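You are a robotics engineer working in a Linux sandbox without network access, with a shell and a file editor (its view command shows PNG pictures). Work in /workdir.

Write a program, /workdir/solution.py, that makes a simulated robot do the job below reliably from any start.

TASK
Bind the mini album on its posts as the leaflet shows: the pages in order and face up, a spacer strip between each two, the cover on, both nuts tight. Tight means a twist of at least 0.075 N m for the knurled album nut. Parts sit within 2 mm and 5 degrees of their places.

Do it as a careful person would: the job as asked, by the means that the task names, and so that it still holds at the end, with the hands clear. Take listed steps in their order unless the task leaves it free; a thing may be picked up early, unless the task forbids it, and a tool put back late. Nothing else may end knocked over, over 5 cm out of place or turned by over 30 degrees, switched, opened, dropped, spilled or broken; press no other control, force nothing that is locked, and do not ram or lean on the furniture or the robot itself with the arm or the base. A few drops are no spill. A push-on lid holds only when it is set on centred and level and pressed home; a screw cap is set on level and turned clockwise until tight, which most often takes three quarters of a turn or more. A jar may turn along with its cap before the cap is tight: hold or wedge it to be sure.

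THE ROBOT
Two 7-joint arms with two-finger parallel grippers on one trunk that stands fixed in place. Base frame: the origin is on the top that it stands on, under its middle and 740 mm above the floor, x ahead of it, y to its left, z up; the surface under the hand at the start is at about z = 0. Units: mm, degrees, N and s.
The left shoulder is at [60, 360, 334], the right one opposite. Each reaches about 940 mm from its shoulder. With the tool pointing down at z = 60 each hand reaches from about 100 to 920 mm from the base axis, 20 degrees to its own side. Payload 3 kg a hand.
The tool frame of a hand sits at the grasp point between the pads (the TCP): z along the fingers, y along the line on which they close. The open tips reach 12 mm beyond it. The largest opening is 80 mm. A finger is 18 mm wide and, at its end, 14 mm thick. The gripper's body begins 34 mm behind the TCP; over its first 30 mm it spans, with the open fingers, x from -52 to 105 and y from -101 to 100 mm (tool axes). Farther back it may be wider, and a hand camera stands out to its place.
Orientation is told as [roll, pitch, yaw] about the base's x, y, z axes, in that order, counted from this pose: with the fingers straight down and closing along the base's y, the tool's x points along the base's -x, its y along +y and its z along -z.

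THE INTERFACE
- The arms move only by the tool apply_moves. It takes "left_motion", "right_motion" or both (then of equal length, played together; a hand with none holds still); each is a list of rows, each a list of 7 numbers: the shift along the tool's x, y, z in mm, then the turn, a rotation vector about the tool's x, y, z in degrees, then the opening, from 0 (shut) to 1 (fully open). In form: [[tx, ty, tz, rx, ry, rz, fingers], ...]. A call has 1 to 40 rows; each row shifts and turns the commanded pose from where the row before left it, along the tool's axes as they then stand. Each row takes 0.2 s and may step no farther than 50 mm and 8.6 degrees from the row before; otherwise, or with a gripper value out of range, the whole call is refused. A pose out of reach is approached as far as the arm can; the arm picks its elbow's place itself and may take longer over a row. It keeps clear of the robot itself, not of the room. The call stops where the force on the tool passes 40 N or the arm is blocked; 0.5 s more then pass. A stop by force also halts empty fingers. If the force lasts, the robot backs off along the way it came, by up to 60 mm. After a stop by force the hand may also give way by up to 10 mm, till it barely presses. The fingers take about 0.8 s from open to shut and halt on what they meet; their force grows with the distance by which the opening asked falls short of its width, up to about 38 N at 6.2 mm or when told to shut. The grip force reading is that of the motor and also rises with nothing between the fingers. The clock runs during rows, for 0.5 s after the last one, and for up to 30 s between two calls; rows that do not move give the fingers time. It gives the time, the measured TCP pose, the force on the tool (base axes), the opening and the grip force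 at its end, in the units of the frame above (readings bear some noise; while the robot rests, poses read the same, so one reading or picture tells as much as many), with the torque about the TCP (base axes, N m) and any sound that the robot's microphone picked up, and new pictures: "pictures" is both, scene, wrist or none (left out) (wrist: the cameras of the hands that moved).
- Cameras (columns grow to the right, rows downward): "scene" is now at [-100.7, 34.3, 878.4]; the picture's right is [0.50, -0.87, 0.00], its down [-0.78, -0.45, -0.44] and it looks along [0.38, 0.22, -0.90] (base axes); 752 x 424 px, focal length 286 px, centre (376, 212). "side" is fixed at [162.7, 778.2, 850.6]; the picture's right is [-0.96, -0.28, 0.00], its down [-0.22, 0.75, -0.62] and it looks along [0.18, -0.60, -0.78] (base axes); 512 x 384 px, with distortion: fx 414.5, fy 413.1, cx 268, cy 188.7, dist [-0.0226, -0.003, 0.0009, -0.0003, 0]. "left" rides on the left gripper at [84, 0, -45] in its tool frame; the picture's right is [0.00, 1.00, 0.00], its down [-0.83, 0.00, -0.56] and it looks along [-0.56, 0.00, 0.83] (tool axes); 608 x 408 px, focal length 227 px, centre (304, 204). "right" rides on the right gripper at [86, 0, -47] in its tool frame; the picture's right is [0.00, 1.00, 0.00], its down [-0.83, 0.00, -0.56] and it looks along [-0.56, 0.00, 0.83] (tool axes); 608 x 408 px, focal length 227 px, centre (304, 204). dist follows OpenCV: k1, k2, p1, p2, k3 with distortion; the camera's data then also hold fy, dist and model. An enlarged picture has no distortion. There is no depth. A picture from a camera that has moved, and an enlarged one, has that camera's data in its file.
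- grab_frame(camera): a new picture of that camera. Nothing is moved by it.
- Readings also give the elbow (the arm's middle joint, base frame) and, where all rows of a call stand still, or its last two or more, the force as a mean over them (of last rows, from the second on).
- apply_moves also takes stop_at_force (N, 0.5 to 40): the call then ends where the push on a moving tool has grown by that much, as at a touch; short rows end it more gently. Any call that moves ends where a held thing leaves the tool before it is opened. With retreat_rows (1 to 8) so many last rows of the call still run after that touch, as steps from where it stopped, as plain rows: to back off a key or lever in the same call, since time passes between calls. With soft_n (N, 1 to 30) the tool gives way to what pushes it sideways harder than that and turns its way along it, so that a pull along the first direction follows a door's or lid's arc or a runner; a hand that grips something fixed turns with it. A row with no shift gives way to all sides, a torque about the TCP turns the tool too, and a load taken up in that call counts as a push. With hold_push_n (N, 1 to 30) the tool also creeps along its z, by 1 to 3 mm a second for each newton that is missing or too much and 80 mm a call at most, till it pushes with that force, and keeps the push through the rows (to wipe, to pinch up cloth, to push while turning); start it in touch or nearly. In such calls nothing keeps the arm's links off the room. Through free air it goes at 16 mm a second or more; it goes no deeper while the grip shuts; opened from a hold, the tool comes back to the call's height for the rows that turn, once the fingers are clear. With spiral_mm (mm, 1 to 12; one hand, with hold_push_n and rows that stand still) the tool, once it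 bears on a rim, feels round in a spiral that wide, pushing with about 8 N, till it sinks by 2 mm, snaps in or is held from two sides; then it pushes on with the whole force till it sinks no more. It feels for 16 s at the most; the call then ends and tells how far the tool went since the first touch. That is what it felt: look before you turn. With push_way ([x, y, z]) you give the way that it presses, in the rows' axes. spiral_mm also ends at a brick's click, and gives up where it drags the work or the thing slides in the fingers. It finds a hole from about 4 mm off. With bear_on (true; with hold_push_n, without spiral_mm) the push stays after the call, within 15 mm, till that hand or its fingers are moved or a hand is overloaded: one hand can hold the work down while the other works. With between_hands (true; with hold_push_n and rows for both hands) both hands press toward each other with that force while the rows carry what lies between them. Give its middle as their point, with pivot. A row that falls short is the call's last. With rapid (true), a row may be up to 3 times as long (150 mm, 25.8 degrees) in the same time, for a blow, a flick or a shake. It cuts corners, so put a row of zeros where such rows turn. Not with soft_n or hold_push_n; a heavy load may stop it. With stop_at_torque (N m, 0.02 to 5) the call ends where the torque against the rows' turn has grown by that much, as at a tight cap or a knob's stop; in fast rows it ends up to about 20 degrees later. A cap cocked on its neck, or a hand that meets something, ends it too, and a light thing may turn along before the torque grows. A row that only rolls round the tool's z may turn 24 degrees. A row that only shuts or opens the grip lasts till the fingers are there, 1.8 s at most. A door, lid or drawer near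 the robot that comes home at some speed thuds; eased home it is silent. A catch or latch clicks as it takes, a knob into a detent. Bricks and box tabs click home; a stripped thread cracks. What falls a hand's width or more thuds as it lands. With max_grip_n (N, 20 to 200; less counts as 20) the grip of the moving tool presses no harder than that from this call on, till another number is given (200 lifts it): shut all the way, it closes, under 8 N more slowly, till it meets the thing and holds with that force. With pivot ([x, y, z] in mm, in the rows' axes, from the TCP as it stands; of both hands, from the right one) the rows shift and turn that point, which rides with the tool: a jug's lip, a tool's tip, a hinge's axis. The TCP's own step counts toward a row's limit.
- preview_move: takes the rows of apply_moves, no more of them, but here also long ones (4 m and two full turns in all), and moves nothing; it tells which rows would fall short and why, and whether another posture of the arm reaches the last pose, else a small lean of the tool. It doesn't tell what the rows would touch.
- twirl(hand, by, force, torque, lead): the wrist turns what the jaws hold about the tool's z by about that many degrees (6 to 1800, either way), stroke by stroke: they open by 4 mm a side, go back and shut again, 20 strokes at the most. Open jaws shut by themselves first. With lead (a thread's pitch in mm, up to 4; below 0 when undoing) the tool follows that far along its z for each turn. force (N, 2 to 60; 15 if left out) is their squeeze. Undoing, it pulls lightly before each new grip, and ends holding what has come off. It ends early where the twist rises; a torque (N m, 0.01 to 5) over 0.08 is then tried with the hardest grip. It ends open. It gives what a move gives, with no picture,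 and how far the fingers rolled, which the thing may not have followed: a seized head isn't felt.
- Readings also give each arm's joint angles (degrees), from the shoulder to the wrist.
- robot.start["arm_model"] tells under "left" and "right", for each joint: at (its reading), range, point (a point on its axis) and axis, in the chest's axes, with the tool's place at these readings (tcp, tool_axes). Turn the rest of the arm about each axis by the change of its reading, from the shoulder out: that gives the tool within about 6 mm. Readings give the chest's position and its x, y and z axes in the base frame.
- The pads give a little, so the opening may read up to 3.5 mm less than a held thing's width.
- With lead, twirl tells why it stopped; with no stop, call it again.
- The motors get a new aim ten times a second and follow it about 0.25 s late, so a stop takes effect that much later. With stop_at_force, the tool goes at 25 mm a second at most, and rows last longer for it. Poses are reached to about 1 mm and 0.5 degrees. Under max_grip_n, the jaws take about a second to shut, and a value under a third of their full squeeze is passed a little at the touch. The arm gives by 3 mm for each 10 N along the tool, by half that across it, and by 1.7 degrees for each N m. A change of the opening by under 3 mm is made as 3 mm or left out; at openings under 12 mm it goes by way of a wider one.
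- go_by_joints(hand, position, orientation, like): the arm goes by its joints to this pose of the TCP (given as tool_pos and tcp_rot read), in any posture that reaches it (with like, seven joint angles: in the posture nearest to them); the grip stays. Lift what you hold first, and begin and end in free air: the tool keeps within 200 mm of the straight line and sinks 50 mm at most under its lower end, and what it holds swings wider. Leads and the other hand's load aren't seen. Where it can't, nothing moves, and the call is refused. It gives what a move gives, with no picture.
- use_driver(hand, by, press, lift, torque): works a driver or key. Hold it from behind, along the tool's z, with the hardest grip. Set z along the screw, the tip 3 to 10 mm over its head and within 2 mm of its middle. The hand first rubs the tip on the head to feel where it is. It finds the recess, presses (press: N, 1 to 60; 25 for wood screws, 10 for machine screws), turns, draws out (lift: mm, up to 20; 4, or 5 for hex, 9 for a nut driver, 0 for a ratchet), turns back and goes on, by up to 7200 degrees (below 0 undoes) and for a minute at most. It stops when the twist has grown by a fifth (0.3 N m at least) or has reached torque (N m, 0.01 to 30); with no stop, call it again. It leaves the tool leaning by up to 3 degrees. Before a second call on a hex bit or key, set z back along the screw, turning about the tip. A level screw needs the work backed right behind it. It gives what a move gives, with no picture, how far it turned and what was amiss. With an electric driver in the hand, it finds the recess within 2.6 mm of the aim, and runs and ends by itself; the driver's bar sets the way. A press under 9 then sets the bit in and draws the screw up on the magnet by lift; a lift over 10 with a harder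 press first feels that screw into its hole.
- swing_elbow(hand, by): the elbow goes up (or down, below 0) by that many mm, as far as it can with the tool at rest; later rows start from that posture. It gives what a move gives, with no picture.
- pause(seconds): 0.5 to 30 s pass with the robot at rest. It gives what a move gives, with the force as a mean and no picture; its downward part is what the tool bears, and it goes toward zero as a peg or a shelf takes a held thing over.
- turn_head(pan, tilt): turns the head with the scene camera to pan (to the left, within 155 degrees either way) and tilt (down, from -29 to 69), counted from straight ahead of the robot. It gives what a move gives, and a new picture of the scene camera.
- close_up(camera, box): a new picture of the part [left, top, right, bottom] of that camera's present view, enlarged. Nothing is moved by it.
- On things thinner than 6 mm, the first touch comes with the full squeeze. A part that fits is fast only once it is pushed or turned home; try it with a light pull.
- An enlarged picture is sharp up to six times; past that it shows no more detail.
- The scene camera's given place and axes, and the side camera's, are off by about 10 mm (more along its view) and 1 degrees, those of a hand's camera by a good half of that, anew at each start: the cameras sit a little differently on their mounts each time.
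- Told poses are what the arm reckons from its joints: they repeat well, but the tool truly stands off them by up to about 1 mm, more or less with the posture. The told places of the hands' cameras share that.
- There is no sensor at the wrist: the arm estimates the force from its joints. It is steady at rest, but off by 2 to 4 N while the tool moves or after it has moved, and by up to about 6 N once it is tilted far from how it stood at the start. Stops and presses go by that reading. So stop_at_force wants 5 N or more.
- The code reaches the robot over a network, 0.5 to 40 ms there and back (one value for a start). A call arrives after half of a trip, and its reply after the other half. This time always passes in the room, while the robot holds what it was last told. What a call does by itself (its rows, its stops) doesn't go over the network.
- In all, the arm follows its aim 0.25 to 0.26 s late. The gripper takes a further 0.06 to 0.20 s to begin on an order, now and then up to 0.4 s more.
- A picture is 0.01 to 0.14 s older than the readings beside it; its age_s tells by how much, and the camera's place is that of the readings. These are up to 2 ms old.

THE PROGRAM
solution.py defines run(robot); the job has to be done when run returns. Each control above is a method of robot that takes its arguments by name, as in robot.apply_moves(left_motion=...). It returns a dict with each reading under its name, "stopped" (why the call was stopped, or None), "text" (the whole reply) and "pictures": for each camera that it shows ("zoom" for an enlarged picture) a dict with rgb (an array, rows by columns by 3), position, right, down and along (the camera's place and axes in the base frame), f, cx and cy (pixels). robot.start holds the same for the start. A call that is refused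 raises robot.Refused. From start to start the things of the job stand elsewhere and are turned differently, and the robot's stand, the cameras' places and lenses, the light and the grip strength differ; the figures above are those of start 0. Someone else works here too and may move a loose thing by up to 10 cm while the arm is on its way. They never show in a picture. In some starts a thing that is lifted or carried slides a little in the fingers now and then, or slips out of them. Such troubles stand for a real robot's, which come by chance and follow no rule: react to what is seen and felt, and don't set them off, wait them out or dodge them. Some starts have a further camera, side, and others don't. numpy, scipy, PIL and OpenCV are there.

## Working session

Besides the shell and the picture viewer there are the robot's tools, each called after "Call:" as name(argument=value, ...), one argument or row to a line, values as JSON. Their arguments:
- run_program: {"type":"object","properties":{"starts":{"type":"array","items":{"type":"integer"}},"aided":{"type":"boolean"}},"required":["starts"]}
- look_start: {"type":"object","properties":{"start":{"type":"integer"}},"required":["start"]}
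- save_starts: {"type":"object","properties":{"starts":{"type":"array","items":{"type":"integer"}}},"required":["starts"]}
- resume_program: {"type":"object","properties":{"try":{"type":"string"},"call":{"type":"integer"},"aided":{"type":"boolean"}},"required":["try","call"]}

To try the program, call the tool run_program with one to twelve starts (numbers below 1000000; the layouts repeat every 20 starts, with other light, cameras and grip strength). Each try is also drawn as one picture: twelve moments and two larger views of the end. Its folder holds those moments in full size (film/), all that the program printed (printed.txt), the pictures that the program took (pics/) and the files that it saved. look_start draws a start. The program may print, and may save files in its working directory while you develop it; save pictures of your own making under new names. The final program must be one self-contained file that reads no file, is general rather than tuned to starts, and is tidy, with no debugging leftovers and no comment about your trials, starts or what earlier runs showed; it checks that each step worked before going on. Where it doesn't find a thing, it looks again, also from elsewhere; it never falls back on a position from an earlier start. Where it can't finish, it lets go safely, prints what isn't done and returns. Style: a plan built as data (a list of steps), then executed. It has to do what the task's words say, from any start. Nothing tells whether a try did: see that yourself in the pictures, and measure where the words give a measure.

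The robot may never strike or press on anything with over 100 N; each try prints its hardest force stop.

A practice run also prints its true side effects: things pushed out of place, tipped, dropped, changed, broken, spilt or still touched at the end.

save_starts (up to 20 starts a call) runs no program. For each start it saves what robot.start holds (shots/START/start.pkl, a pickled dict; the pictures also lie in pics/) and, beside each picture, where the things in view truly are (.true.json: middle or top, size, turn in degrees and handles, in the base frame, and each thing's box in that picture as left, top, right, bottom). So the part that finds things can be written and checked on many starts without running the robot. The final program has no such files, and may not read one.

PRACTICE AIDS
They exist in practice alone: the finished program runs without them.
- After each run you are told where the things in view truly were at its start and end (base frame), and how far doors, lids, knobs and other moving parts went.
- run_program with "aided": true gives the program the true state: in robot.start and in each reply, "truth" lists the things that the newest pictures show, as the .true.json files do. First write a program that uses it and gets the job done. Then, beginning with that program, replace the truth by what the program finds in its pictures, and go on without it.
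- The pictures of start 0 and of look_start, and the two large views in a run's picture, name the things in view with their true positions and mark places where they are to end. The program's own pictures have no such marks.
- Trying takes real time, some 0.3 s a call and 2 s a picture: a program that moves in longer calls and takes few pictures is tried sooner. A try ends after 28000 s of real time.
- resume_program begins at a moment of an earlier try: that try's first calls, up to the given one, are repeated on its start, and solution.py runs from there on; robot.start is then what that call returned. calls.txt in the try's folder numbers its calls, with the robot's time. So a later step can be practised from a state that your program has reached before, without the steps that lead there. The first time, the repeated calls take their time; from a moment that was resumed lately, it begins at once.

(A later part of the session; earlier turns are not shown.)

Call:
run_program(
  starts=[0,4,6,7,8,9,10,11,12,17,18,19],
  aided=true,
)

```text
start 0: the program ran to its end; ended at 605 s after 655 calls; force stops 0; side effects: none; picture: runs/013_start0/film.png
truly, at the start (base frame, mm): blue album page middle [340.0, -20.0, 18.0], turned -90.0 degrees; spacer strip middle [335.0, 465.0, 16.0], turned 0.0 degrees; pink album page middle [255.0, 360.0, 18.0], turned -90.0 degrees; spacer strip middle [335.0, -125.0, 16.0], turned 0.0 degrees; green album page middle [425.0, 360.0, 18.0], turned -90.0 degrees; spacer strip middle [335.0, 515.0, 16.0], turned 0.0 degrees; yellow album page middle [255.0, -20.0, 18.0], turned -90.0 degrees; spacer strip middle [335.0, -175.0, 16.0], turned 0.0 degrees; purple album page middle [340.0, 360.0, 16.0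], turned -90.0 degrees; rose-print album cover middle [425.0, -20.0, 16.0], turned -90.0 degrees; knurled album nut middle [380.0, 210.0, 12.0], turned -90.0 degrees; knurled album nut middle [380.0, 130.0, 12.0], turned -90.0 degrees; mini album leaflet middle [613.0, 295.0, 133.0], turned -89.0 degrees; grey craft board middle [350.0, 170.0, 7.0], turned -90.0 degrees; keepsake lid middle [590.0, -450.0, 19.0], turned -90.0 degrees; album back with posts middle [280.0, 170.0, 30.0], turned -90.0 degrees
truly, at the end (base frame, mm): blue album page middle [280.0, 171.0, 15.0], turned -90.0 degrees; spacer strip middle [299.0, 170.0, 37.0], turned 90.0 degrees; pink album page middle [281.0, 171.0, 22.0], turned -90.0 degrees; spacer strip middle [299.0, 170.0, 16.0], turned 90.0 degrees; green album page middle [280.0, 171.0, 29.0], turned -90.0 degrees; spacer strip middle [299.0, 171.0, 23.0], turned 90.0 degrees; yellow album page middle [281.0, 171.0, 36.0], turned -90.0 degrees; spacer strip middle [299.0, 171.0, 30.0], turned 90.0 degrees; purple album page middle [281.0, 171.0, 41.0], turned -90.0 degrees; rose-print album cover middle [281.0, 171.0, 44.0], turned -90.0 degrees; knurled album nut middle [299.0, 210.0, 57.0], turned -90.0 degrees; knurled album nut middle [299.0, 130.0, 57.0], turned -100.0 degrees; keepsake box middle [345.0, -450.0, 24.0], turned -90.0 degrees; napkin middle [549.0, 785.0, 25.0], its own corners [[579.0, 877.0, 2.0], [527.0, 819.0, 10.0], [568.0, 668.0, 0.0], [619.0, 694.0, 48.0]], 18% lying open; keepsake lid middle [590.0, -450.0, 19.0], turned -90.0 degrees
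The leaflet's order: blue, pink, green, yellow, purple
  Trying again: the nut has shifted in the fingers
The album is bound.

start 4: the program ran to its end; ended at 638 s after 642 calls; force stops 0; side effects: none; picture: runs/013_start4/film.png
truly, at the start (base frame, mm): blue album page middle [340.0, -20.0, 18.0], turned -90.0 degrees; spacer strip middle [335.0, 465.0, 16.0], turned 0.0 degrees; pink album page middle [255.0, 360.0, 18.0], turned -90.0 degrees; spacer strip middle [335.0, -125.0, 16.0], turned 0.0 degrees; green album page middle [425.0, 360.0, 18.0], turned -90.0 degrees; spacer strip middle [335.0, 515.0, 16.0], turned 0.0 degrees; yellow album page middle [255.0, -20.0, 18.0], turned -90.0 degrees; spacer strip middle [335.0, -175.0, 16.0], turned 0.0 degrees; purple album page middle [340.0, 360.0, 16.0], turned -90.0 degrees; rose-print album cover middle [425.0, -20.0, 16.0], turned -90.0 degrees; knurled album nut middle [380.0, 210.0, 12.0], turned -90.0 degrees; knurled album nut middle [380.0, 130.0, 12.0], turned -90.0 degrees; mini album leaflet middle [609.0, 150.0, 133.0], turned -90.0 degrees; keepsake lid middle [590.0, -450.0, 19.0], turned -90.0 degrees; grey craft board middle [350.0, 170.0, 7.0], turned -90.0 degrees
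truly, at the end (base frame, mm): blue album page middle [280.0, 171.0, 15.0], turned -90.0 degrees; spacer strip middle [299.0, 171.0, 23.0], turned 90.0 degrees; pink album page middle [280.0, 171.0, 22.0], turned -90.0 degrees; spacer strip middle [298.0, 171.0, 30.0], turned 90.0 degrees; green album page middle [280.0, 172.0, 29.0], turned -90.0 degrees; spacer strip middle [299.0, 172.0, 16.0], turned 90.0 degrees; yellow album page middle [280.0, 171.0, 36.0], turned -90.0 degrees; spacer strip middle [299.0, 171.0, 37.0], turned 90.0 degrees; purple album page middle [280.0, 172.0, 41.0], turned -90.0 degrees; rose-print album cover middle [280.0, 171.0, 44.0], turned -90.0 degrees; knurled album nut middle [299.0, 211.0, 57.0], turned -91.0 degrees; knurled album nut middle [298.0, 131.0, 57.0], turned -135.0 degrees; keepsake box middle [345.0, -450.0, 24.0], turned -90.0 degrees; napkin middle [549.0, 785.0, 25.0], its own corners [[580.0, 877.0, 2.0], [527.0, 819.0, 10.0], [568.0, 668.0, 0.0], [619.0, 694.0, 48.0]], 18% lying open; keepsake lid middle [590.0, -450.0, 19.0], turned -90.0 degrees
The leaflet's order: blue, pink, green, yellow, purple
  Trying again: there is no way with this grip
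The album is bound.

start 6: the program ran to its end; ended at 756 s after 849 calls; force stops 0; side effects: none; picture: runs/013_start6/film.png
truly, at the start (base frame, mm): blue album page middle [290.0, 80.0, 18.0], turned -90.0 degrees; spacer strip middle [285.0, 565.0, 16.0], turned 0.0 degrees; pink album page middle [205.0, 460.0, 18.0], turned -90.0 degrees; spacer strip middle [285.0, -25.0, 16.0], turned 0.0 degrees; green album page middle [375.0, 460.0, 18.0], turned -90.0 degrees; spacer strip middle [285.0, 615.0, 16.0], turned 0.0 degrees; yellow album page middle [205.0, 80.0, 18.0], turned -90.0 degrees; spacer strip middle [285.0, -75.0, 16.0], turned 0.0 degrees; purple album page middle [290.0, 460.0, 16.0], turned -90.0 degrees; rose-print album cover middle [375.0, 80.0, 16.0], turned -90.0 degrees; knurled album nut middle [330.0, 310.0, 12.0], turned -90.0 degrees; knurled album nut middle [330.0, 230.0, 12.0], turned -90.0 degrees; mini album leaflet middle [564.0, 252.0, 133.0], turned -92.0 degrees; grey craft board middle [300.0, 270.0, 7.0], turned -90.0 degrees; keepsake lid middle [540.0, -350.0, 19.0], turned -90.0 degrees; album back with posts middle [230.0, 270.0, 30.0], turned -90.0 degrees
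truly, at the end (base frame, mm): blue album page middle [230.0, 270.0, 15.0], turned -91.0 degrees; spacer strip middle [248.0, 270.0, 23.0], turned 89.0 degrees; pink album page middle [230.0, 271.0, 22.0], turned -91.0 degrees; spacer strip middle [248.0, 270.0, 30.0], turned 89.0 degrees; green album page middle [230.0, 271.0, 29.0], turned -91.0 degrees; spacer strip middle [248.0, 270.0, 37.0], turned -91.0 degrees; yellow album page middle [230.0, 270.0, 36.0], turned -91.0 degrees; spacer strip middle [248.0, 270.0, 16.0], turned 89.0 degrees; purple album page middle [230.0, 270.0, 41.0], turned -91.0 degrees; rose-print album cover middle [230.0, 271.0, 44.0], turned -90.0 degrees; knurled album nut middle [248.0, 230.0, 57.0], turned -91.0 degrees; knurled album nut middle [249.0, 310.0, 57.0], turned -19.0 degrees; keepsake box middle [295.0, -350.0, 24.0], turned -90.0 degrees; napkin middle [499.0, 885.0, 25.0], its own corners [[530.0, 977.0, 2.0], [477.0, 919.0, 10.0], [518.0, 768.0, 0.0], [569.0, 794.0, 48.0]], 18% lying open
The leaflet's order: blue, pink, green, yellow, purple
  Trying again: the nut has shifted in the fingers
The album is bound.

start 7: the program ran to its end; ended at 687 s after 742 calls; force stops 0; side effects: none; picture: runs/013_start7/film.png
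truly, at the start (base frame, mm): blue album page middle [340.0, -20.0, 18.0], turned -90.0 degrees; spacer strip middle [335.0, 465.0, 16.0], turned 0.0 degrees; pink album page middle [255.0, 360.0, 18.0], turned -90.0 degrees; spacer strip middle [335.0, -125.0, 16.0], turned 0.0 degrees; green album page middle [425.0, 360.0, 18.0], turned -90.0 degrees; spacer strip middle [335.0, 515.0, 16.0], turned 0.0 degrees; yellow album page middle [255.0, -20.0, 18.0], turned -90.0 degrees; spacer strip middle [335.0, -175.0, 16.0], turned 0.0 degrees; purple album page middle [340.0, 360.0, 16.0], turned -90.0 degrees; rose-print album cover middle [425.0, -20.0, 16.0], turned -90.0 degrees; knurled album nut middle [380.0, 210.0, 12.0], turned -90.0 degrees; knurled album nut middle [379.0, 140.0, 12.0], turned -105.0 degrees; mini album leaflet middle [613.0, 169.0, 133.0], turned -90.0 degrees; grey craft board middle [350.0, 170.0, 7.0], turned -90.0 degrees; keepsake lid middle [590.0, -450.0, 19.0], turned -90.0 degrees; album back with posts middle [280.0, 170.0, 30.0], turned -90.0 degrees
truly, at the end (base frame, mm): blue album page middle [280.0, 171.0, 15.0], turned -90.0 degrees; spacer strip middle [299.0, 171.0, 37.0], turned 90.0 degrees; pink album page middle [280.0, 171.0, 22.0], turned -90.0 degrees; spacer strip middle [298.0, 171.0, 16.0], turned 90.0 degrees; green album page middle [280.0, 171.0, 29.0], turned -90.0 degrees; spacer strip middle [299.0, 171.0, 30.0], turned 90.0 degrees; yellow album page middle [280.0, 171.0, 36.0], turned -90.0 degrees; spacer strip middle [299.0, 170.0, 23.0], turned 90.0 degrees; purple album page middle [280.0, 171.0, 41.0], turned -90.0 degrees; rose-print album cover middle [280.0, 171.0, 44.0], turned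 -90.0 degrees; knurled album nut middle [299.0, 210.0, 57.0], turned -87.0 degrees; knurled album nut middle [298.0, 130.0, 57.0], turned -150.0 degrees; keepsake box middle [345.0, -450.0, 24.0], turned -90.0 degrees; napkin middle [549.0, 785.0, 25.0], its own corners [[580.0, 877.0, 2.0], [527.0, 819.0, 10.0], [568.0, 668.0, 0.0], [619.0, 694.0, 48.0]], 18% lying open; keepsake lid middle [590.0, -450.0, 19.0], turned -90.0 degrees
The leaflet's order: blue, pink, green, yellow, purple
  Trying again: the spacer slipped out of the fingers
The album is bound.

start 8: the program ran to its end; ended at 131 s after 176 calls; force stops 0; side effects: none; picture: runs/013_start8/film.png
truly, at the start (base frame, mm): blue album page middle [340.0, 80.0, 18.0], turned -90.0 degrees; spacer strip middle [335.0, 565.0, 16.0], turned 0.0 degrees; pink album page middle [255.0, 460.0, 18.0], turned -90.0 degrees; spacer strip middle [335.0, -25.0, 16.0], turned 0.0 degrees; green album page middle [425.0, 460.0, 18.0], turned -90.0 degrees; spacer strip middle [335.0, 615.0, 16.0], turned 0.0 degrees; yellow album page middle [255.0, 80.0, 18.0], turned -90.0 degrees; spacer strip middle [335.0, -75.0, 16.0], turned 0.0 degrees; purple album page middle [340.0, 460.0, 16.0], turned -90.0 degrees; rose-print album cover middle [425.0, 80.0, 16.0], turned -90.0 degrees; knurled album nut middle [367.0, 316.0, 12.0], turned -117.0 degrees; knurled album nut middle [380.0, 230.0, 12.0], turned -90.0 degrees; mini album leaflet middle [612.0, 253.0, 133.0], turned -90.0 degrees; grey craft board middle [350.0, 270.0, 7.0], turned -90.0 degrees; album back with posts middle [280.0, 270.0, 30.0], turned -90.0 degrees; keepsake lid middle [590.0, -350.0, 19.0], turned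 -90.0 degrees
truly, at the end (base frame, mm): blue album page middle [340.0, 80.0, 18.0], turned -90.0 degrees; spacer strip middle [335.0, 565.0, 16.0], turned 0.0 degrees; pink album page middle [255.0, 460.0, 18.0], turned -90.0 degrees; spacer strip middle [335.0, -25.0, 16.0], turned 0.0 degrees; green album page middle [425.0, 460.0, 18.0], turned -90.0 degrees; spacer strip middle [335.0, 615.0, 16.0], turned 0.0 degrees; yellow album page middle [255.0, 80.0, 18.0], turned -90.0 degrees; spacer strip middle [335.0, -75.0, 16.0], turned 0.0 degrees; purple album page middle [340.0, 460.0, 16.0], turned -90.0 degrees; rose-print album cover middle [425.0, 80.0, 16.0], turned -90.0 degrees; knurled album nut middle [367.0, 316.0, 12.0], turned -117.0 degrees; knurled album nut middle [380.0, 230.0, 12.0], turned -90.0 degrees; keepsake box middle [345.0, -350.0, 24.0], turned -90.0 degrees; napkin middle [549.0, 885.0, 25.0], its own corners [[580.0, 977.0, 2.0], [527.0, 919.0, 10.0], [568.0, 768.0, 0.0], [619.0, 794.0, 48.0]], 18% lying open
The leaflet's order: blue, pink, green, yellow, purple
Stopped: the album back with its posts was not found
Not done: find the posts; put on page 1; put on spacer 1; put on page 2; put on spacer 2; put on page 3; put on spacer 3; put on page 4; put on spacer 4; put on page 5; put on the cover; screw the first nut tight; screw the second nut tight; clear the hands

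start 9: the program ran to its end; ended at 694 s after 713 calls; force stops 0; side effects: none; picture: runs/013_start9/film.png
truly, at the start (base frame, mm): blue album page middle [340.0, -20.0, 18.0], turned -90.0 degrees; spacer strip middle [335.0, 465.0, 16.0], turned 0.0 degrees; pink album page middle [255.0, 360.0, 18.0], turned -90.0 degrees; spacer strip middle [335.0, -125.0, 16.0], turned 0.0 degrees; green album page middle [425.0, 360.0, 18.0], turned -90.0 degrees; spacer strip middle [335.0, 515.0, 16.0], turned 0.0 degrees; yellow album page middle [255.0, -20.0, 18.0], turned -90.0 degrees; spacer strip middle [335.0, -175.0, 16.0], turned 0.0 degrees; purple album page middle [340.0, 360.0, 16.0], turned -90.0 degrees; rose-print album cover middle [425.0, -20.0, 16.0], turned -90.0 degrees; knurled album nut middle [380.0, 210.0, 12.0], turned -90.0 degrees; knurled album nut middle [373.0, 140.0, 12.0], turned -72.0 degrees; mini album leaflet middle [620.0, 170.0, 133.0], turned -90.0 degrees; grey craft board middle [350.0, 170.0, 7.0], turned -90.0 degrees; keepsake lid middle [590.0, -450.0, 19.0], turned -90.0 degrees; album back with posts middle [280.0, 170.0, 30.0], turned -90.0 degrees
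truly, at the end (base frame, mm): blue album page middle [279.0, 170.0, 15.0], turned -90.0 degrees; spacer strip middle [298.0, 170.0, 30.0], turned 90.0 degrees; pink album page middle [279.0, 170.0, 22.0], turned -90.0 degrees; spacer strip middle [298.0, 171.0, 16.0], turned 90.0 degrees; green album page middle [279.0, 170.0, 29.0], turned -90.0 degrees; spacer strip middle [298.0, 171.0, 23.0], turned 90.0 degrees; yellow album page middle [279.0, 171.0, 36.0], turned -90.0 degrees; spacer strip middle [298.0, 170.0, 37.0], turned 90.0 degrees; purple album page middle [279.0, 171.0, 41.0], turned -90.0 degrees; rose-print album cover middle [279.0, 171.0, 44.0], turned -90.0 degrees; knurled album nut middle [298.0, 210.0, 57.0], turned -78.0 degrees; knurled album nut middle [298.0, 130.0, 57.0], turned -75.0 degrees; keepsake box middle [345.0, -450.0, 24.0], turned -90.0 degrees; keepsake lid middle [590.0, -450.0, 19.0], turned -90.0 degrees
The leaflet's order: blue, pink, green, yellow, purple
  Trying again: the spacer slipped out of the fingers
  Trying again: the spacer can't be made out in the fingers
The album is bound.

start 10: the program ran to its end; ended at 587 s after 624 calls; force stops 0; side effects: none; picture: runs/013_start10/film.png
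truly, at the start (base frame, mm): blue album page middle [340.0, -20.0, 18.0], turned -90.0 degrees; spacer strip middle [335.0, 465.0, 16.0], turned 0.0 degrees; pink album page middle [255.0, 360.0, 18.0], turned -90.0 degrees; spacer strip middle [335.0, -125.0, 16.0], turned 0.0 degrees; green album page middle [425.0, 360.0, 18.0], turned -90.0 degrees; spacer strip middle [335.0, 515.0, 16.0], turned 0.0 degrees; yellow album page middle [255.0, -20.0, 18.0], turned -90.0 degrees; spacer strip middle [335.0, -175.0, 16.0], turned 0.0 degrees; purple album page middle [340.0, 360.0, 16.0], turned -90.0 degrees; rose-print album cover middle [425.0, -20.0, 16.0], turned -90.0 degrees; knurled album nut middle [398.0, 204.0, 12.0], turned 132.0 degrees; knurled album nut middle [380.0, 130.0, 12.0], turned -90.0 degrees; mini album leaflet middle [620.0, 170.0, 133.0], turned -90.0 degrees; keepsake lid middle [590.0, -450.0, 19.0], turned -90.0 degrees; grey craft board middle [350.0, 170.0, 7.0], turned -90.0 degrees; keepsake box middle [345.0, -450.0, 24.0], turned -90.0 degrees
truly, at the end (base frame, mm): blue album page middle [280.0, 170.0, 15.0], turned -90.0 degrees; spacer strip middle [298.0, 170.0, 23.0], turned 90.0 degrees; pink album page middle [280.0, 170.0, 22.0], turned -90.0 degrees; spacer strip middle [298.0, 170.0, 16.0], turned 90.0 degrees; green album page middle [280.0, 170.0, 29.0], turned -90.0 degrees; spacer strip middle [298.0, 170.0, 37.0], turned 90.0 degrees; yellow album page middle [280.0, 170.0, 36.0], turned -90.0 degrees; spacer strip middle [298.0, 170.0, 30.0], turned 90.0 degrees; purple album page middle [280.0, 170.0, 41.0], turned -91.0 degrees; rose-print album cover middle [280.0, 170.0, 44.0], turned -91.0 degrees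; knurled album nut middle [299.0, 210.0, 57.0], turned 133.0 degrees; knurled album nut middle [298.0, 130.0, 57.0], turned -136.0 degrees; keepsake box middle [345.0, -450.0, 24.0], turned -90.0 degrees; napkin middle [549.0, 785.0, 25.0], its own corners [[579.0, 877.0, 2.0], [527.0, 819.0, 10.0], [568.0, 668.0, 0.0], [619.0, 694.0, 48.0]], 18% lying open; keepsake lid middle [590.0, -450.0, 19.0], turned -90.0 degrees
The leaflet's order: blue, pink, green, yellow, purple
The album is bound.

start 11: the program ran to its end; ended at 607 s after 631 calls; force stops 0; side effects: none; picture: runs/013_start11/film.png
truly, at the start (base frame, mm): blue album page middle [340.0, -20.0, 18.0], turned -90.0 degrees; spacer strip middle [335.0, 465.0, 16.0], turned 0.0 degrees; pink album page middle [255.0, 360.0, 18.0], turned -90.0 degrees; spacer strip middle [335.0, -125.0, 16.0], turned 0.0 degrees; green album page middle [425.0, 360.0, 18.0], turned -90.0 degrees; spacer strip middle [335.0, 515.0, 16.0], turned 0.0 degrees; yellow album page middle [255.0, -20.0, 18.0], turned -90.0 degrees; spacer strip middle [335.0, -175.0, 16.0], turned 0.0 degrees; purple album page middle [340.0, 360.0, 16.0], turned -90.0 degrees; rose-print album cover middle [425.0, -20.0, 16.0], turned -90.0 degrees; knurled album nut middle [364.0, 217.0, 12.0], turned -90.0 degrees; knurled album nut middle [380.0, 130.0, 12.0], turned -90.0 degrees; mini album leaflet middle [616.0, 136.0, 133.0], turned -91.0 degrees; keepsake lid middle [590.0, -450.0, 19.0], turned -90.0 degrees; grey craft board middle [350.0, 170.0, 7.0], turned -90.0 degrees; keepsake box middle [345.0, -450.0, 24.0], turned -90.0 degrees
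truly, at the end (base frame, mm): blue album page middle [280.0, 170.0, 15.0], turned -91.0 degrees; spacer strip middle [298.0, 169.0, 23.0], turned 90.0 degrees; pink album page middle [280.0, 170.0, 22.0], turned -91.0 degrees; spacer strip middle [298.0, 170.0, 37.0], turned 90.0 degrees; green album page middle [280.0, 170.0, 29.0], turned -90.0 degrees; spacer strip middle [298.0, 169.0, 30.0], turned 90.0 degrees; yellow album page middle [279.0, 170.0, 36.0], turned -90.0 degrees; spacer strip middle [298.0, 170.0, 16.0], turned 89.0 degrees; purple album page middle [280.0, 170.0, 41.0], turned -90.0 degrees; rose-print album cover middle [280.0, 170.0, 44.0], turned -90.0 degrees; knurled album nut middle [298.0, 210.0, 57.0], turned -90.0 degrees; knurled album nut middle [298.0, 130.0, 57.0], turned -90.0 degrees; keepsake box middle [345.0, -450.0, 24.0], turned -90.0 degrees; napkin middle [549.0, 785.0, 25.0], its own corners [[580.0, 877.0, 2.0], [527.0, 819.0, 10.0], [568.0, 668.0, 0.0], [619.0, 694.0, 48.0]], 18% lying open; keepsake lid middle [590.0, -450.0, 19.0], turned -90.0 degrees
The leaflet's order: blue, pink, green, yellow, purple
The album is bound.

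start 12: the program ran to its end; ended at 607 s after 637 calls; force stops 0; side effects: none; picture: runs/013_start12/film.png
truly, at the start (base frame, mm): blue album page middle [340.0, -20.0, 18.0], turned -90.0 degrees; spacer strip middle [335.0, 465.0, 16.0], turned 0.0 degrees; pink album page middle [255.0, 360.0, 18.0], turned -90.0 degrees; spacer strip middle [335.0, -125.0, 16.0], turned 0.0 degrees; green album page middle [425.0, 360.0, 18.0], turned -90.0 degrees; spacer strip middle [335.0, 515.0, 16.0], turned 0.0 degrees; yellow album page middle [255.0, -20.0, 18.0], turned -90.0 degrees; spacer strip middle [335.0, -175.0, 16.0], turned 0.0 degrees; purple album page middle [340.0, 360.0, 16.0], turned -90.0 degrees; rose-print album cover middle [425.0, -20.0, 16.0], turned -90.0 degrees; knurled album nut middle [380.0, 210.0, 12.0], turned -90.0 degrees; knurled album nut middle [396.0, 141.0, 12.0], turned 65.0 degrees; mini album leaflet middle [608.0, 173.0, 133.0], turned -90.0 degrees; grey craft board middle [350.0, 170.0, 7.0], turned -90.0 degrees; keepsake lid middle [590.0, -450.0, 19.0], turned -90.0 degrees; keepsake box middle [345.0, -450.0, 24.0], turned -90.0 degrees
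truly, at the end (base frame, mm): blue album page middle [280.0, 171.0, 15.0], turned -90.0 degrees; spacer strip middle [298.0, 170.0, 23.0], turned 90.0 degrees; pink album page middle [280.0, 170.0, 22.0], turned -90.0 degrees; spacer strip middle [298.0, 170.0, 37.0], turned 90.0 degrees; green album page middle [279.0, 170.0, 29.0], turned -90.0 degrees; spacer strip middle [298.0, 170.0, 16.0], turned 90.0 degrees; yellow album page middle [279.0, 170.0, 36.0], turned -90.0 degrees; spacer strip middle [298.0, 171.0, 30.0], turned 90.0 degrees; purple album page middle [279.0, 170.0, 41.0], turned -90.0 degrees; rose-print album cover middle [280.0, 170.0, 44.0], turned -90.0 degrees; knurled album nut middle [298.0, 210.0, 57.0], turned -134.0 degrees; knurled album nut middle [298.0, 130.0, 57.0], turned 17.0 degrees; keepsake box middle [345.0, -450.0, 24.0], turned -90.0 degrees; napkin middle [549.0, 785.0, 25.0], its own corners [[580.0, 877.0, 2.0], [527.0, 819.0, 10.0], [568.0, 668.0, 0.0], [619.0, 694.0, 48.0]], 18% lying open; keepsake lid middle [590.0, -450.0, 19.0], turned -90.0 degrees
The leaflet's order: blue, pink, green, yellow, purple
  Trying again: the blue slipped out of the fingers
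The album is bound.

start 17: the program ran to its end; ended at 422 s after 984 calls; force stops 0; side effects: none; picture: runs/013_start17/film.png
truly, at the start (base frame, mm): blue album page middle [290.0, 30.0, 18.0], turned -90.0 degrees; spacer strip middle [285.0, 515.0, 16.0], turned 0.0 degrees; pink album page middle [205.0, 410.0, 18.0], turned -90.0 degrees; spacer strip middle [285.0, -75.0, 16.0], turned 0.0 degrees; green album page middle [375.0, 410.0, 18.0], turned -90.0 degrees; spacer strip middle [285.0, 565.0, 16.0], turned 0.0 degrees; yellow album page middle [205.0, 30.0, 18.0], turned -90.0 degrees; spacer strip middle [285.0, -125.0, 16.0], turned 0.0 degrees; purple album page middle [290.0, 410.0, 16.0], turned -90.0 degrees; rose-print album cover middle [375.0, 30.0, 16.0], turned -90.0 degrees; knurled album nut middle [330.0, 260.0, 12.0], turned -90.0 degrees; knurled album nut middle [312.0, 198.0, 12.0], turned -24.0 degrees; mini album leaflet middle [570.0, 230.0, 133.0], turned -89.0 degrees; grey craft board middle [300.0, 220.0, 7.0], turned -90.0 degrees; album back with posts middle [230.0, 220.0, 30.0], turned -90.0 degrees; keepsake lid middle [540.0, -400.0, 19.0], turned -90.0 degrees
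truly, at the end (base frame, mm): blue album page middle [231.0, 222.0, 15.0], turned -90.0 degrees; spacer strip middle [294.0, 32.0, 16.0], turned 90.0 degrees; pink album page middle [205.0, 411.0, 18.0], turned -90.0 degrees; spacer strip middle [249.0, 222.0, 16.0], turned 90.0 degrees; green album page middle [375.0, 411.0, 18.0], turned -90.0 degrees; spacer strip middle [293.0, 32.0, 20.0], turned 90.0 degrees; yellow album page middle [205.0, 31.0, 18.0], turned -90.0 degrees; spacer strip middle [249.0, 222.0, 20.0], turned 90.0 degrees; purple album page middle [290.0, 411.0, 16.0], turned -90.0 degrees; rose-print album cover middle [375.0, 31.0, 16.0], turned -90.0 degrees; knurled album nut middle [330.0, 261.0, 12.0], turned -90.0 degrees; knurled album nut middle [312.0, 199.0, 12.0], turned -24.0 degrees; keepsake box middle [295.0, -400.0, 24.0], turned -90.0 degrees; napkin middle [499.0, 835.0, 25.0], its own corners [[530.0, 927.0, 2.0], [477.0, 869.0, 10.0], [518.0, 718.0, 0.0], [569.0, 744.0, 48.0]], 18% lying open; keepsake lid middle [540.0, -400.0, 19.0], turned -90.0 degrees
The leaflet's order: blue, pink, green, yellow, purple
  Trying again: the spacer lies out of reach
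  Trying again: the spacer lies out of reach
  Trying again: the spacer lies out of reach
  Trying again: the spacer lies out of reach
  Trying again: the spacer lies out of reach
Stopped: the spacer does not lie flat on the stack
Not done: put on spacer 1; put on page 2; put on spacer 2; put on page 3; put on spacer 3; put on page 4; put on spacer 4; put on page 5; put on the cover; screw the first nut tight; screw the second nut tight; clear the hands

start 18: the program ran to its end; ended at 738 s after 773 calls; force stops 0; side effects: none; picture: runs/013_start18/film.png
truly, at the start (base frame, mm): blue album page middle [290.0, 30.0, 18.0], turned -90.0 degrees; spacer strip middle [285.0, 515.0, 16.0], turned 0.0 degrees; pink album page middle [205.0, 410.0, 18.0], turned -90.0 degrees; spacer strip middle [285.0, -75.0, 16.0], turned 0.0 degrees; green album page middle [375.0, 410.0, 18.0], turned -90.0 degrees; spacer strip middle [285.0, 565.0, 16.0], turned 0.0 degrees; yellow album page middle [205.0, 30.0, 18.0], turned -90.0 degrees; spacer strip middle [285.0, -125.0, 16.0], turned 0.0 degrees; purple album page middle [290.0, 410.0, 16.0], turned -90.0 degrees; rose-print album cover middle [375.0, 30.0, 16.0], turned -90.0 degrees; knurled album nut middle [330.0, 260.0, 12.0], turned -90.0 degrees; knurled album nut middle [330.0, 180.0, 12.0], turned -90.0 degrees; mini album leaflet middle [570.0, 223.0, 133.0], turned -89.0 degrees; keepsake lid middle [540.0, -400.0, 19.0], turned -90.0 degrees; grey craft board middle [300.0, 220.0, 7.0], turned -90.0 degrees; album back with posts middle [230.0, 220.0, 30.0], turned -90.0 degrees
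truly, at the end (base frame, mm): blue album page middle [230.0, 220.0, 15.0], turned -90.0 degrees; spacer strip middle [249.0, 220.0, 37.0], turned 90.0 degrees; pink album page middle [230.0, 221.0, 22.0], turned -90.0 degrees; spacer strip middle [249.0, 220.0, 23.0], turned 90.0 degrees; green album page middle [230.0, 221.0, 29.0], turned -90.0 degrees; spacer strip middle [249.0, 220.0, 16.0], turned 90.0 degrees; yellow album page middle [230.0, 221.0, 36.0], turned -90.0 degrees; spacer strip middle [249.0, 220.0, 30.0], turned 90.0 degrees; purple album page middle [231.0, 220.0, 41.0], turned -90.0 degrees; rose-print album cover middle [231.0, 220.0, 44.0], turned -90.0 degrees; knurled album nut middle [249.0, 261.0, 57.0], turned -48.0 degrees; knurled album nut middle [249.0, 181.0, 57.0], turned -87.0 degrees; keepsake box middle [295.0, -400.0, 24.0], turned -90.0 degrees; napkin middle [499.0, 835.0, 25.0], its own corners [[530.0, 927.0, 2.0], [477.0, 869.0, 10.0], [518.0, 718.0, 0.0], [569.0, 744.0, 48.0]], 18% lying open; keepsake lid middle [540.0, -400.0, 19.0], turned -90.0 degrees
The leaflet's order: blue, pink, green, yellow, purple
  Trying again: the nut has shifted in the fingers
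The album is bound.

start 19: the program ran to its end; ended at 366 s after 612 calls; force stops 0; side effects: none; picture: runs/013_start19/film.png
truly, at the start (base frame, mm): blue album page middle [290.0, -120.0, 18.0], turned -90.0 degrees; spacer strip middle [285.0, 365.0, 16.0], turned 0.0 degrees; pink album page middle [205.0, 260.0, 18.0], turned -90.0 degrees; spacer strip middle [285.0, -225.0, 16.0], turned 0.0 degrees; green album page middle [375.0, 260.0, 18.0], turned -90.0 degrees; spacer strip middle [285.0, 415.0, 16.0], turned 0.0 degrees; yellow album page middle [205.0, -120.0, 18.0], turned -90.0 degrees; spacer strip middle [285.0, -275.0, 16.0], turned 0.0 degrees; purple album page middle [290.0, 260.0, 16.0], turned -90.0 degrees; rose-print album cover middle [375.0, -120.0, 16.0], turned -90.0 degrees; knurled album nut middle [330.0, 110.0, 12.0], turned -90.0 degrees; knurled album nut middle [330.0, 30.0, 12.0], turned -90.0 degrees; mini album leaflet middle [563.0, 53.0, 133.0], turned -90.0 degrees; keepsake lid middle [540.0, -550.0, 19.0], turned -90.0 degrees; keepsake box middle [295.0, -550.0, 24.0], turned -90.0 degrees; grey craft board middle [300.0, 70.0, 7.0], turned -90.0 degrees
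truly, at the end (base frame, mm): blue album page middle [231.0, 68.0, 15.0], turned -90.0 degrees; spacer strip middle [249.0, 68.0, 16.0], turned 90.0 degrees; pink album page middle [230.0, 68.0, 22.0], turned -90.0 degrees; spacer strip middle [285.0, -227.0, 16.0], turned 0.0 degrees; green album page middle [375.0, 258.0, 18.0], turned -90.0 degrees; spacer strip middle [285.0, 413.0, 16.0], turned 0.0 degrees; yellow album page middle [205.0, -123.0, 18.0], turned -90.0 degrees; spacer strip middle [285.0, -277.0, 16.0], turned 0.0 degrees; purple album page middle [290.0, 258.0, 16.0], turned -90.0 degrees; rose-print album cover middle [375.0, -122.0, 16.0], turned -90.0 degrees; knurled album nut middle [330.0, 108.0, 12.0], turned -90.0 degrees; knurled album nut middle [330.0, 28.0, 12.0], turned -90.0 degrees; keepsake box middle [295.0, -550.0, 24.0], turned -90.0 degrees; napkin middle [499.0, 685.0, 25.0], its own corners [[529.0, 777.0, 2.0], [477.0, 719.0, 10.0], [518.0, 568.0, 0.0], [569.0, 594.0, 48.0]], 18% lying open; keepsake lid middle [540.0, -550.0, 19.0], turned -90.0 degrees
The leaflet's order: blue, pink, green, yellow, purple
  Trying again: the fingers did not get hold of the spacer
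  Trying again: the fingers did not get hold of the spacer
  Trying again: the fingers did not get hold of the spacer
  Trying again: the fingers did not get hold of the spacer
  Trying again: the fingers did not get hold of the spacer
  Trying again: the fingers did not get hold of the spacer
  Trying again: the fingers did not get hold of the spacer
  Trying again: the fingers did not get hold of the spacer
  Trying again: the fingers did not get hold of the spacer
  Trying again: the fingers did not get hold of the spacer
Stopped: it went wrong too often
Not done: put on spacer 2; put on page 3; put on spacer 3; put on page 4; put on spacer 4; put on page 5; put on the cover; screw the first nut tight; screw the second nut tight; clear the hands
```

```bash
cd /workdir; cat > dev/lg <<'E'
#!/bin/bash
# lg run [from-regex] [n]
grep -v "    view\|    drawn\|^  t \|  gap \|leaflet " runs/$1/log.txt | sed 's/stopped in row \([0-9]*\) ([a-z ]*): the force on the tool changed.*/force row \1/' | cut -c1-200 | awk -v p="${2:-.}" '$0~p{f=1} f' | head -${3:-60}
E
chmod +x dev/lg; dev/lg 013_start8 "Step 2" 50; echo; dev/lg 013_start19 "Step 9" 45; for s in 0 4 6 7 9 10 11 12 18; do tail -1 runs/013_start$s/log.txt; done
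```

```text
Step 2: find the board and the parts   [4s]
  seen blue: [341.6 82.4 20.4] h-0.2 t2.7
  seen pink: [259.2 460.1 20.2] h-0.2 t0.3
  seen green: [429.2 464.7 16.3] h-0.3 t0.6
  seen yellow: [257.2 83.2 18.8] h-0.3 t1.3
  seen purple: [343.4 462.1 19.3] h-0.2 t1.0
  seen cover: [427.2 82.6 18.9] h-0.7 t2.8 | [282.9 272.9 12.0] h-0.2 t2.9
  seen spacer: [335.9 -71.2 20.4] h-89.3 t4.0 | [339.0 568.3 18.3] h-90.1 t1.3 | [336.2 -22.0 19.3] h-89.6 t4.2
  seen nut: [383.5 234.1 12.7] h0.0 t0.2 | [370.5 320.3 14.7] h0.0 t0.3
  board [ 208. -108.] [502. 646.]
The leaflet's order: blue, pink, green, yellow, purple   [41s]
Step 4: calibrate the right camera   [41s]
  mount [-2.25 -0.67 -0.32  0.11  0.05 -0.27] page [340.2 80.2 17.4] h0.0 t0.0 miss [0.32 0.13 0.2  0.36 0.23 0.18 0.23 0.14 0.2 ] doubt 0.18
  seen blue: [340.4 80.3 20.6] h0.0 t2.7
  seen pink: [256.2 457.6 20.6] h0.1 t0.2
  seen green: [426.2 463.0 16.4] h0.0 t0.5
  seen yellow: [256.0 80.7 19.2] h0.0 t1.4
  seen purple: [340.4 460.0 19.5] h0.0 t1.0
  seen cover: [426.0 80.9 18.9] h-0.4 t2.9 | [280.8 270.6 12.0] h0.1 t2.3
  seen spacer: [335.4 -73.3 20.5] h-89.0 t4.0 | [335.5 566.1 18.5] h-89.9 t1.3 | [335.4 -24.1 19.4] h-89.4 t4.2
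  seen nut: [381.6 232.2 12.7] h0.0 t0.2 | [368.3 318.9 14.0] h0.0 t0.3
Step 5: calibrate the left camera   [119s]
  mount [-5.53  4.63  5.93 -0.16  0.06  0.07] page [341.0 459.6 17.6] h-0.0 t0.0 miss [0.41 0.11 0.4  0.2  0.2  0.2  0.19 0.24 0.25] doubt 0.17
Step 6: find the posts   [169s]
  back [425.2 80.3 18.3] h0.0 t0.0 posts [405.3 79.4 18.3] h179.1 t0.0 s 0.19
  seen cover: [283.1 273.7 19.5] h-0.3 t2.6 | [425.2 88.7 27.3] h0.1 t0.5
  seen cover: [281.8 269.3 14.4] h-0.3 t2.0 | [425.9 83.9 22.6] h-0.0 t0.3
Stopped: the album back with its posts was not found   [217s]
Not done: find the posts; put on page 1; put on spacer 1; put on page 2; put on spacer 2; put on page 3; put on spacer 3; put on page 4; put on spacer 4; put on page 5; put on the cover; screw the fir

Step 9: put on page 2   [271s]
  choice right grip (0, -15, 90) direct True goal [229.4 54.9 30.4] h89.9 t0.0
  look pink [204.7 259.4 17.6] h-0.0 t0.1  TRUE [205.0, 260.0, 18.0] y-90.0 t0 z[14.0, 21.0]
  choice right grip (0, -15, 90) direct True goal [229.4 54.9 30.4] h89.9 t0.0
  close pink [204.6 259.4 17.5] h0.0 t0.2 s 1.00  TRUE [205.0, 260.0, 18.0] y-90.0 t0 z[14.0, 21.0]
  grip overlap 4.9 width 52.6 hand [204.5 244.5 25.5] h90.0 t0.3
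  held pink s 0.95 change [ 0.12  0.1  -0.33 -0.77  0.14 -0.01] at [228.6 70.2 66.2] h-0.0 t0.9  TRUE [229.0, 71.0, 67.0] y-90.0 t1 z[62.0, 71.0]
  held pink s 0.94 change [ 0.11  0.06 -0.21 -0.03 -0.06 -0.02] at [229.4 69.5 52.1] h0.1 t0.4  TRUE [230.0, 70.0, 53.0] y-90.0 t0 z[49.0, 57.0]
  engaged [[0.1, -40.3, 38.3], [-0.2, 39.7, 38.5]] F [0.4, -1.0, 0.7]
    stopped right [229.5 54.4 55.5] h89.8 t1.2 w 52.6: force row 3
  lowered gap 26.3 F [-0.5, 0.6, 0.7]
  wiggled [229.3 55.2 40.1] h89.8 t1.1 ', tilt: [8.8, 65.5]'
    stopped right [229.4 54.9 30.5] h89.8 t1.1 w 52.6: force row 5
  lowered gap 1.3 F [0.6, -0.1, 2.8]
  posts [248.8 70.0 10.9] h0.1 t0.0 s 0.88  TRUE [230.0, 70.0, 30.0] y-90.0 t0 z[6.0, 53.0]
  top pink s 0.92 off [0.58 0.1  0.51] tilt 0.1  TRUE [230.0, 70.0, 22.0] y-90.0 t0 z[18.0, 25.0]
Step 10: put on spacer 2   [312s]
  choice left grip (0, 28, 90) direct False goal [289.9 -90.4 26.8] h90.0 t0.0
  look spacer [282.3 415.1 18.9] h-90.3 t0.5  TRUE [285.0, 415.0, 16.0] y0.0 t0 z[14.0, 18.0]
  choice left grip (0, 28, 90) direct False goal [289.9 -90.4 26.8] h90.0 t0.0
  close spacer [282.4 415.1 19.2] h-90.3 t0.7 s 0.82  TRUE [285.0, 415.0, 16.0] y0.0 t0 z[14.0, 18.0]
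  grip overlap 7.1 width 21.9 hand [310.3 415.1 24.0] h-0.2 t0.2
  Trying again: the fingers did not get hold of the spacer   [339s]
  choice left grip (0, 28, 90) direct False goal [289.9 -90.4 26.8] h90.0 t0.0
  look spacer [282.5 415.1 19.1] h-90.4 t0.3  TRUE [285.0, 415.0, 16.0] y0.0 t0 z[14.0, 18.0]
  choice left grip (0, 28, 90) direct False goal [289.9 -90.4 26.8] h90.0 t0.0
  close spacer [282.5 415.0 19.0] h-90.3 t0.6 s 0.99  TRUE [285.0, 415.0, 16.0] y0.0 t0 z[14.0, 18.0]
  grip overlap 7.2 width 21.9 hand [310.3 414.9 23.6] h-0.1 t0.1
  Trying again: the fingers did not get hold of the spacer   [362s]
  choice left grip (0, 28, 90) direct False goal [289.9 -90.4 26.8] h90.0 t0.0
  look spacer [282.4 414.8 18.7] h-90.4 t0.5  TRUE [285.0, 415.0, 16.0] y0.0 t0 z[14.0, 18.0]
  choice left grip (0, 28, 90) direct False goal [289.9 -90.4 26.8] h90.0 t0.0
  close spacer [282.4 414.8 18.8] h-90.4 t0.9 s 0.99  TRUE [285.0, 415.0, 16.0] y0.0 t0 z[14.0, 18.0]
  grip overlap 6.6 width 21.9 hand [310.2 414.7 24.0] h-0.2 t0.3
  Trying again: the fingers did not get hold of the spacer   [386s]
  choice left grip (0, 28, 90) direct False goal [289.9 -90.4 26.8] h90.0 t0.0
  look spacer [282.6 414.7 19.0] h-90.3 t0.7  TRUE [285.0, 415.0, 16.0] y0.0 t0 z[14.0, 18.0]
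  choice left grip (0, 28, 90) direct False goal [289.9 -90.4 26.8] h90.0 t0.0
  close spacer [282.7 414.6 18.9] h-90.3 t0.9 s 0.99  TRUE [285.0, 415.0, 16.0] y0.0 t0 z[14.0, 18.0]
  grip overlap 7.2 width 21.9 hand [309.9 414.3 23.5] h-0.2 t0.3
  Trying again: the fingers did not get hold of the spacer   [412s]
  choice left grip (0, 28, 90) direct False goal [289.9 -90.4 26.8] h90.0 t0.0
  look spacer [282.6 414.5 19.0] h-90.4 t0.5  TRUE [285.0, 414.0, 16.0] y0.0 t0 z[14.0, 18.0]
  choice left grip (0, 28, 90) direct False goal [289.9 -90.4 26.8] h90.0 t0.0
  close spacer [282.6 414.4 18.8] h-90.4 t0.4 s 0.98  TRUE [285.0, 414.0, 16.0] y0.0 t0 z[14.0, 18.0]
The album is bound.   [1099s]
The album is bound.   [1300s]
The album is bound.   [1404s]
The album is bound.   [1508s]
The album is bound.   [1239s]
The album is bound.   [1125s]
The album is bound.   [1245s]
The album is bound.   [1183s]
The album is bound.   [1446s]
```

```bash
cd /workdir && dev/lg 013_start17 "Step 8" 70
```

```text
Step 8: put on spacer 1   [218s]
  choice left grip (0, 0, 90) direct False goal [291.5 29.5 24.9] h89.9 t0.0
  look spacer [283.5 513.5 18.0] h-90.1 t2.5  TRUE [285.0, 515.0, 16.0] y0.0 t0 z[14.0, 18.0]
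  choice left grip (0, 0, 90) direct False goal [291.5 29.5 24.9] h89.9 t0.0
  close spacer [283.5 513.5 18.1] h-90.1 t0.7 s 0.97  TRUE [285.0, 515.0, 16.0] y0.0 t0 z[14.0, 18.0]
  grip overlap 7.0 width 16.3 hand [284.1 513.5 23.1] h-0.1 t0.2
  held spacer s 0.99 change [-1.24  0.34 -0.35  0.26 -0.04 -0.12] at [290.0 30.4 43.6] h0.1 t0.6  TRUE [292.0, 31.0, 42.0] y90.0 t1 z[39.0, 45.0]
    stopped left [293.3 29.2 22.7] h89.9 t0.5 w 16.3: force row 7
  choice right grip (0, 0, 90) direct True goal [249.4 219.8 26.7] h89.9 t0.0
  look spacer [293.7 29.7 17.9] h-0.1 t0.3  TRUE [294.0, 31.0, 16.0] y90.0 t0 z[14.0, 18.0]
  Trying again: the spacer lies out of reach   [276s]
  choice left grip (0, 0, 90) direct False goal [291.5 29.5 24.9] h89.9 t0.0
  look spacer [283.9 563.7 18.0] h-90.2 t0.8  TRUE [285.0, 565.0, 16.0] y0.0 t0 z[14.0, 18.0]
  choice left grip (0, 0, 90) direct False goal [291.5 29.5 24.9] h89.9 t0.0
  close spacer [283.9 563.7 17.9] h-90.2 t0.5 s 0.98  TRUE [285.0, 565.0, 16.0] y0.0 t0 z[14.0, 18.0]
  grip overlap 6.3 width 16.3 hand [284.3 563.8 23.5] h0.1 t0.2
  held spacer s 0.99 change [-0.95  0.18 -0.22  0.05 -0.02 -0.29] at [288.8 29.2 42.3] h-0.7 t0.1  TRUE [290.0, 30.0, 41.0] y90.0 t0 z[38.0, 43.0]
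    stopped left [292.5 29.8 30.0] h90.1 t0.1 w 16.3: force row 5
  choice right grip (0, 0, 90) direct True goal [249.4 219.8 26.7] h89.9 t0.0
  look spacer [292.8 29.6 22.1] h0.0 t0.3  TRUE [293.0, 31.0, 20.0] y90.0 t0 z[18.0, 22.0]
  Trying again: the spacer lies out of reach   [340s]
  choice left grip (0, 0, 90) direct False goal [291.5 29.5 24.9] h89.9 t0.0
  look spacer [283.2 -76.0 18.1] h-90.2 t1.4  TRUE [285.0, -75.0, 16.0] y0.0 t0 z[14.0, 18.0]
  choice left grip (0, 0, 90) direct False goal [291.5 29.5 24.9] h89.9 t0.0
  close spacer [283.3 -75.8 17.6] h-90.1 t0.8 s 0.98  TRUE [285.0, -75.0, 16.0] y0.0 t0 z[14.0, 18.0]
  grip overlap 7.0 width 16.3 hand [283.9 -75.5 22.6] h-0.2 t0.2
  held spacer s 0.98 change [-1.28  0.14 -0.13  0.08 -0.03  0.  ] at [289.5 29.9 43.8] h0.0 t0.3  TRUE [291.0, 31.0, 43.0] y90.0 t0 z[40.0, 45.0]
    stopped left [292.7 30.5 34.3] h89.9 t0.2 w 16.3: force row 3
  choice right grip (0, 0, 90) direct True goal [249.4 219.8 26.7] h89.9 t0.0
  look spacer [293.4 29.4 26.6] h0.1 t0.5  TRUE [293.0, 30.0, 25.0] y90.0 t0 z[22.0, 27.0]
  Trying again: the spacer lies out of reach   [427s]
  choice left grip (0, 0, 90) direct False goal [291.5 29.5 24.9] h89.9 t0.0
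  look spacer [283.2 -125.8 17.9] h-90.1 t1.1  TRUE [285.0, -125.0, 16.0] y0.0 t0 z[14.0, 18.0]
  choice left grip (0, 0, 90) direct False goal [291.5 29.5 24.9] h89.9 t0.0
  close spacer [283.3 -125.9 17.7] h-90.1 t0.7 s 0.97  TRUE [285.0, -125.0, 16.0] y0.0 t0 z[14.0, 18.0]
  grip overlap 6.8 width 16.3 hand [283.7 -126.3 23.0] h-0.0 t0.2
  held spacer s 1.00 change [-1.12 -0.07 -0.5   0.01  0.51 -0.18] at [291.1 29.4 44.3] h-0.5 t0.5  TRUE [293.0, 30.0, 43.0] y90.0 t1 z[40.0, 46.0]
    stopped left [292.8 29.8 38.5] h90.0 t0.7 w 16.3: force row 2
  choice right grip (0, 0, 90) direct True goal [249.4 219.8 26.7] h89.9 t0.0
  look spacer [293.3 29.4 30.5] h0.0 t0.4  TRUE [293.0, 30.0, 29.0] y90.0 t0 z[27.0, 31.0]
  Trying again: the spacer lies out of reach   [513s]
  seen spacer: 
  seen spacer: [293.8 28.8 37.1] h-0.4 t5.8
  choice right grip (0, 0, 90) direct True goal [249.4 219.8 26.7] h89.9 t0.0
  look spacer [293.4 29.3 30.5] h0.0 t0.7  TRUE [293.0, 30.0, 29.0] y90.0 t0 z[27.0, 31.0]
  Trying again: the spacer lies out of reach   [554s]
  seen spacer: 
  seen spacer: [293.9 28.7 41.3] h-0.5 t9.1
  choice right grip (0, 0, 90) direct True goal [249.4 219.8 26.7] h89.9 t0.0
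  look spacer [294.1 29.2 31.2] h0.0 t1.0  TRUE [293.0, 30.0, 29.0] y90.0 t0 z[27.0, 31.0]
  choice right grip (0, 0, 90) direct True goal [249.4 219.8 26.7] h89.9 t0.0
  close spacer [294.1 29.3 30.8] h0.0 t0.4 s 0.97  TRUE [293.0, 30.0, 29.0] y90.0 t0 z[27.0, 31.0]
  grip overlap 4.9 width 16.3 hand [294.2 29.2 37.8] h90.3 t0.1
  held spacer s 0.85 change [ 0.34  0.21  0.03  0.16 -0.05  0.01] at [250.8 220.3 67.6] h-0.4 t0.1  TRUE [250.0, 221.0, 66.0] y90.0 t0 z[63.0, 68.0]
  held spacer s 0.80 change [ 0.15 -1.78  0.07  0.2   0.   -0.2 ] at [249.4 218.1 53.9] h0.0 t0.3  TRUE [249.0, 221.0, 52.0] y90.0 t0 z[49.0, 54.0]
  engaged [[0.1, -41.7, 38.6], [-0.1, 38.3, 38.9]] F [0.5, -0.4, 0.8]
    stopped right [248.9 219.5 59.6] h90.2 t0.1 w 16.3: force row 2
  lowered gap 34.6 F [0.6, -0.6, 2.1]
  wiggled [249.3 219.6 57.9] h90.4 t0.2 ', tilt: [15.7, 64.3]'
    stopped right [249.5 220.3 43.8] h89.9 t0.2 w 16.3: force row 7
  lowered gap 18.8 F [0.6, -0.8, 1.7]
  wiggled [249.7 219.8 33.0] h89.8 t0.4 ', tilt: [15.7, 64.3]'
    stopped right [249.0 220.8 30.7] h89.8 t0.4 w 16.3: force row 3
  lowered gap 5.7 F [0.3, 0.0, 2.4]
  posts [249.6 220.5 11.2] h-0.1 t0.0 s 0.81  TRUE [230.0, 221.0, 30.0] y-90.0 t0 z[6.0, 53.0]
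  top spacer s 0.84 off [ 0.21 -0.59  4.61] tilt 0.9  TRUE [249.0, 222.0, 20.0] y90.0 t0 z[18.0, 22.0]
    stopped right [255.7 220.6 35.1] h89.9 t0.2 w 0.0: force row 14
  posts [249.6 220.6 11.2] h-0.0 t0.0 s 0.79  TRUE [230.0, 221.0, 30.0] y-90.0 t0 z[6.0, 53.0]
  top spacer s 0.91 off [0.08 0.59 4.15] tilt 0.2  TRUE [249.0, 222.0, 20.0] y90.0 t0 z[18.0, 22.0]
    stopped right [255.9 220.9 35.2] h90.0 t0.4 w 0.0: force row 14
```

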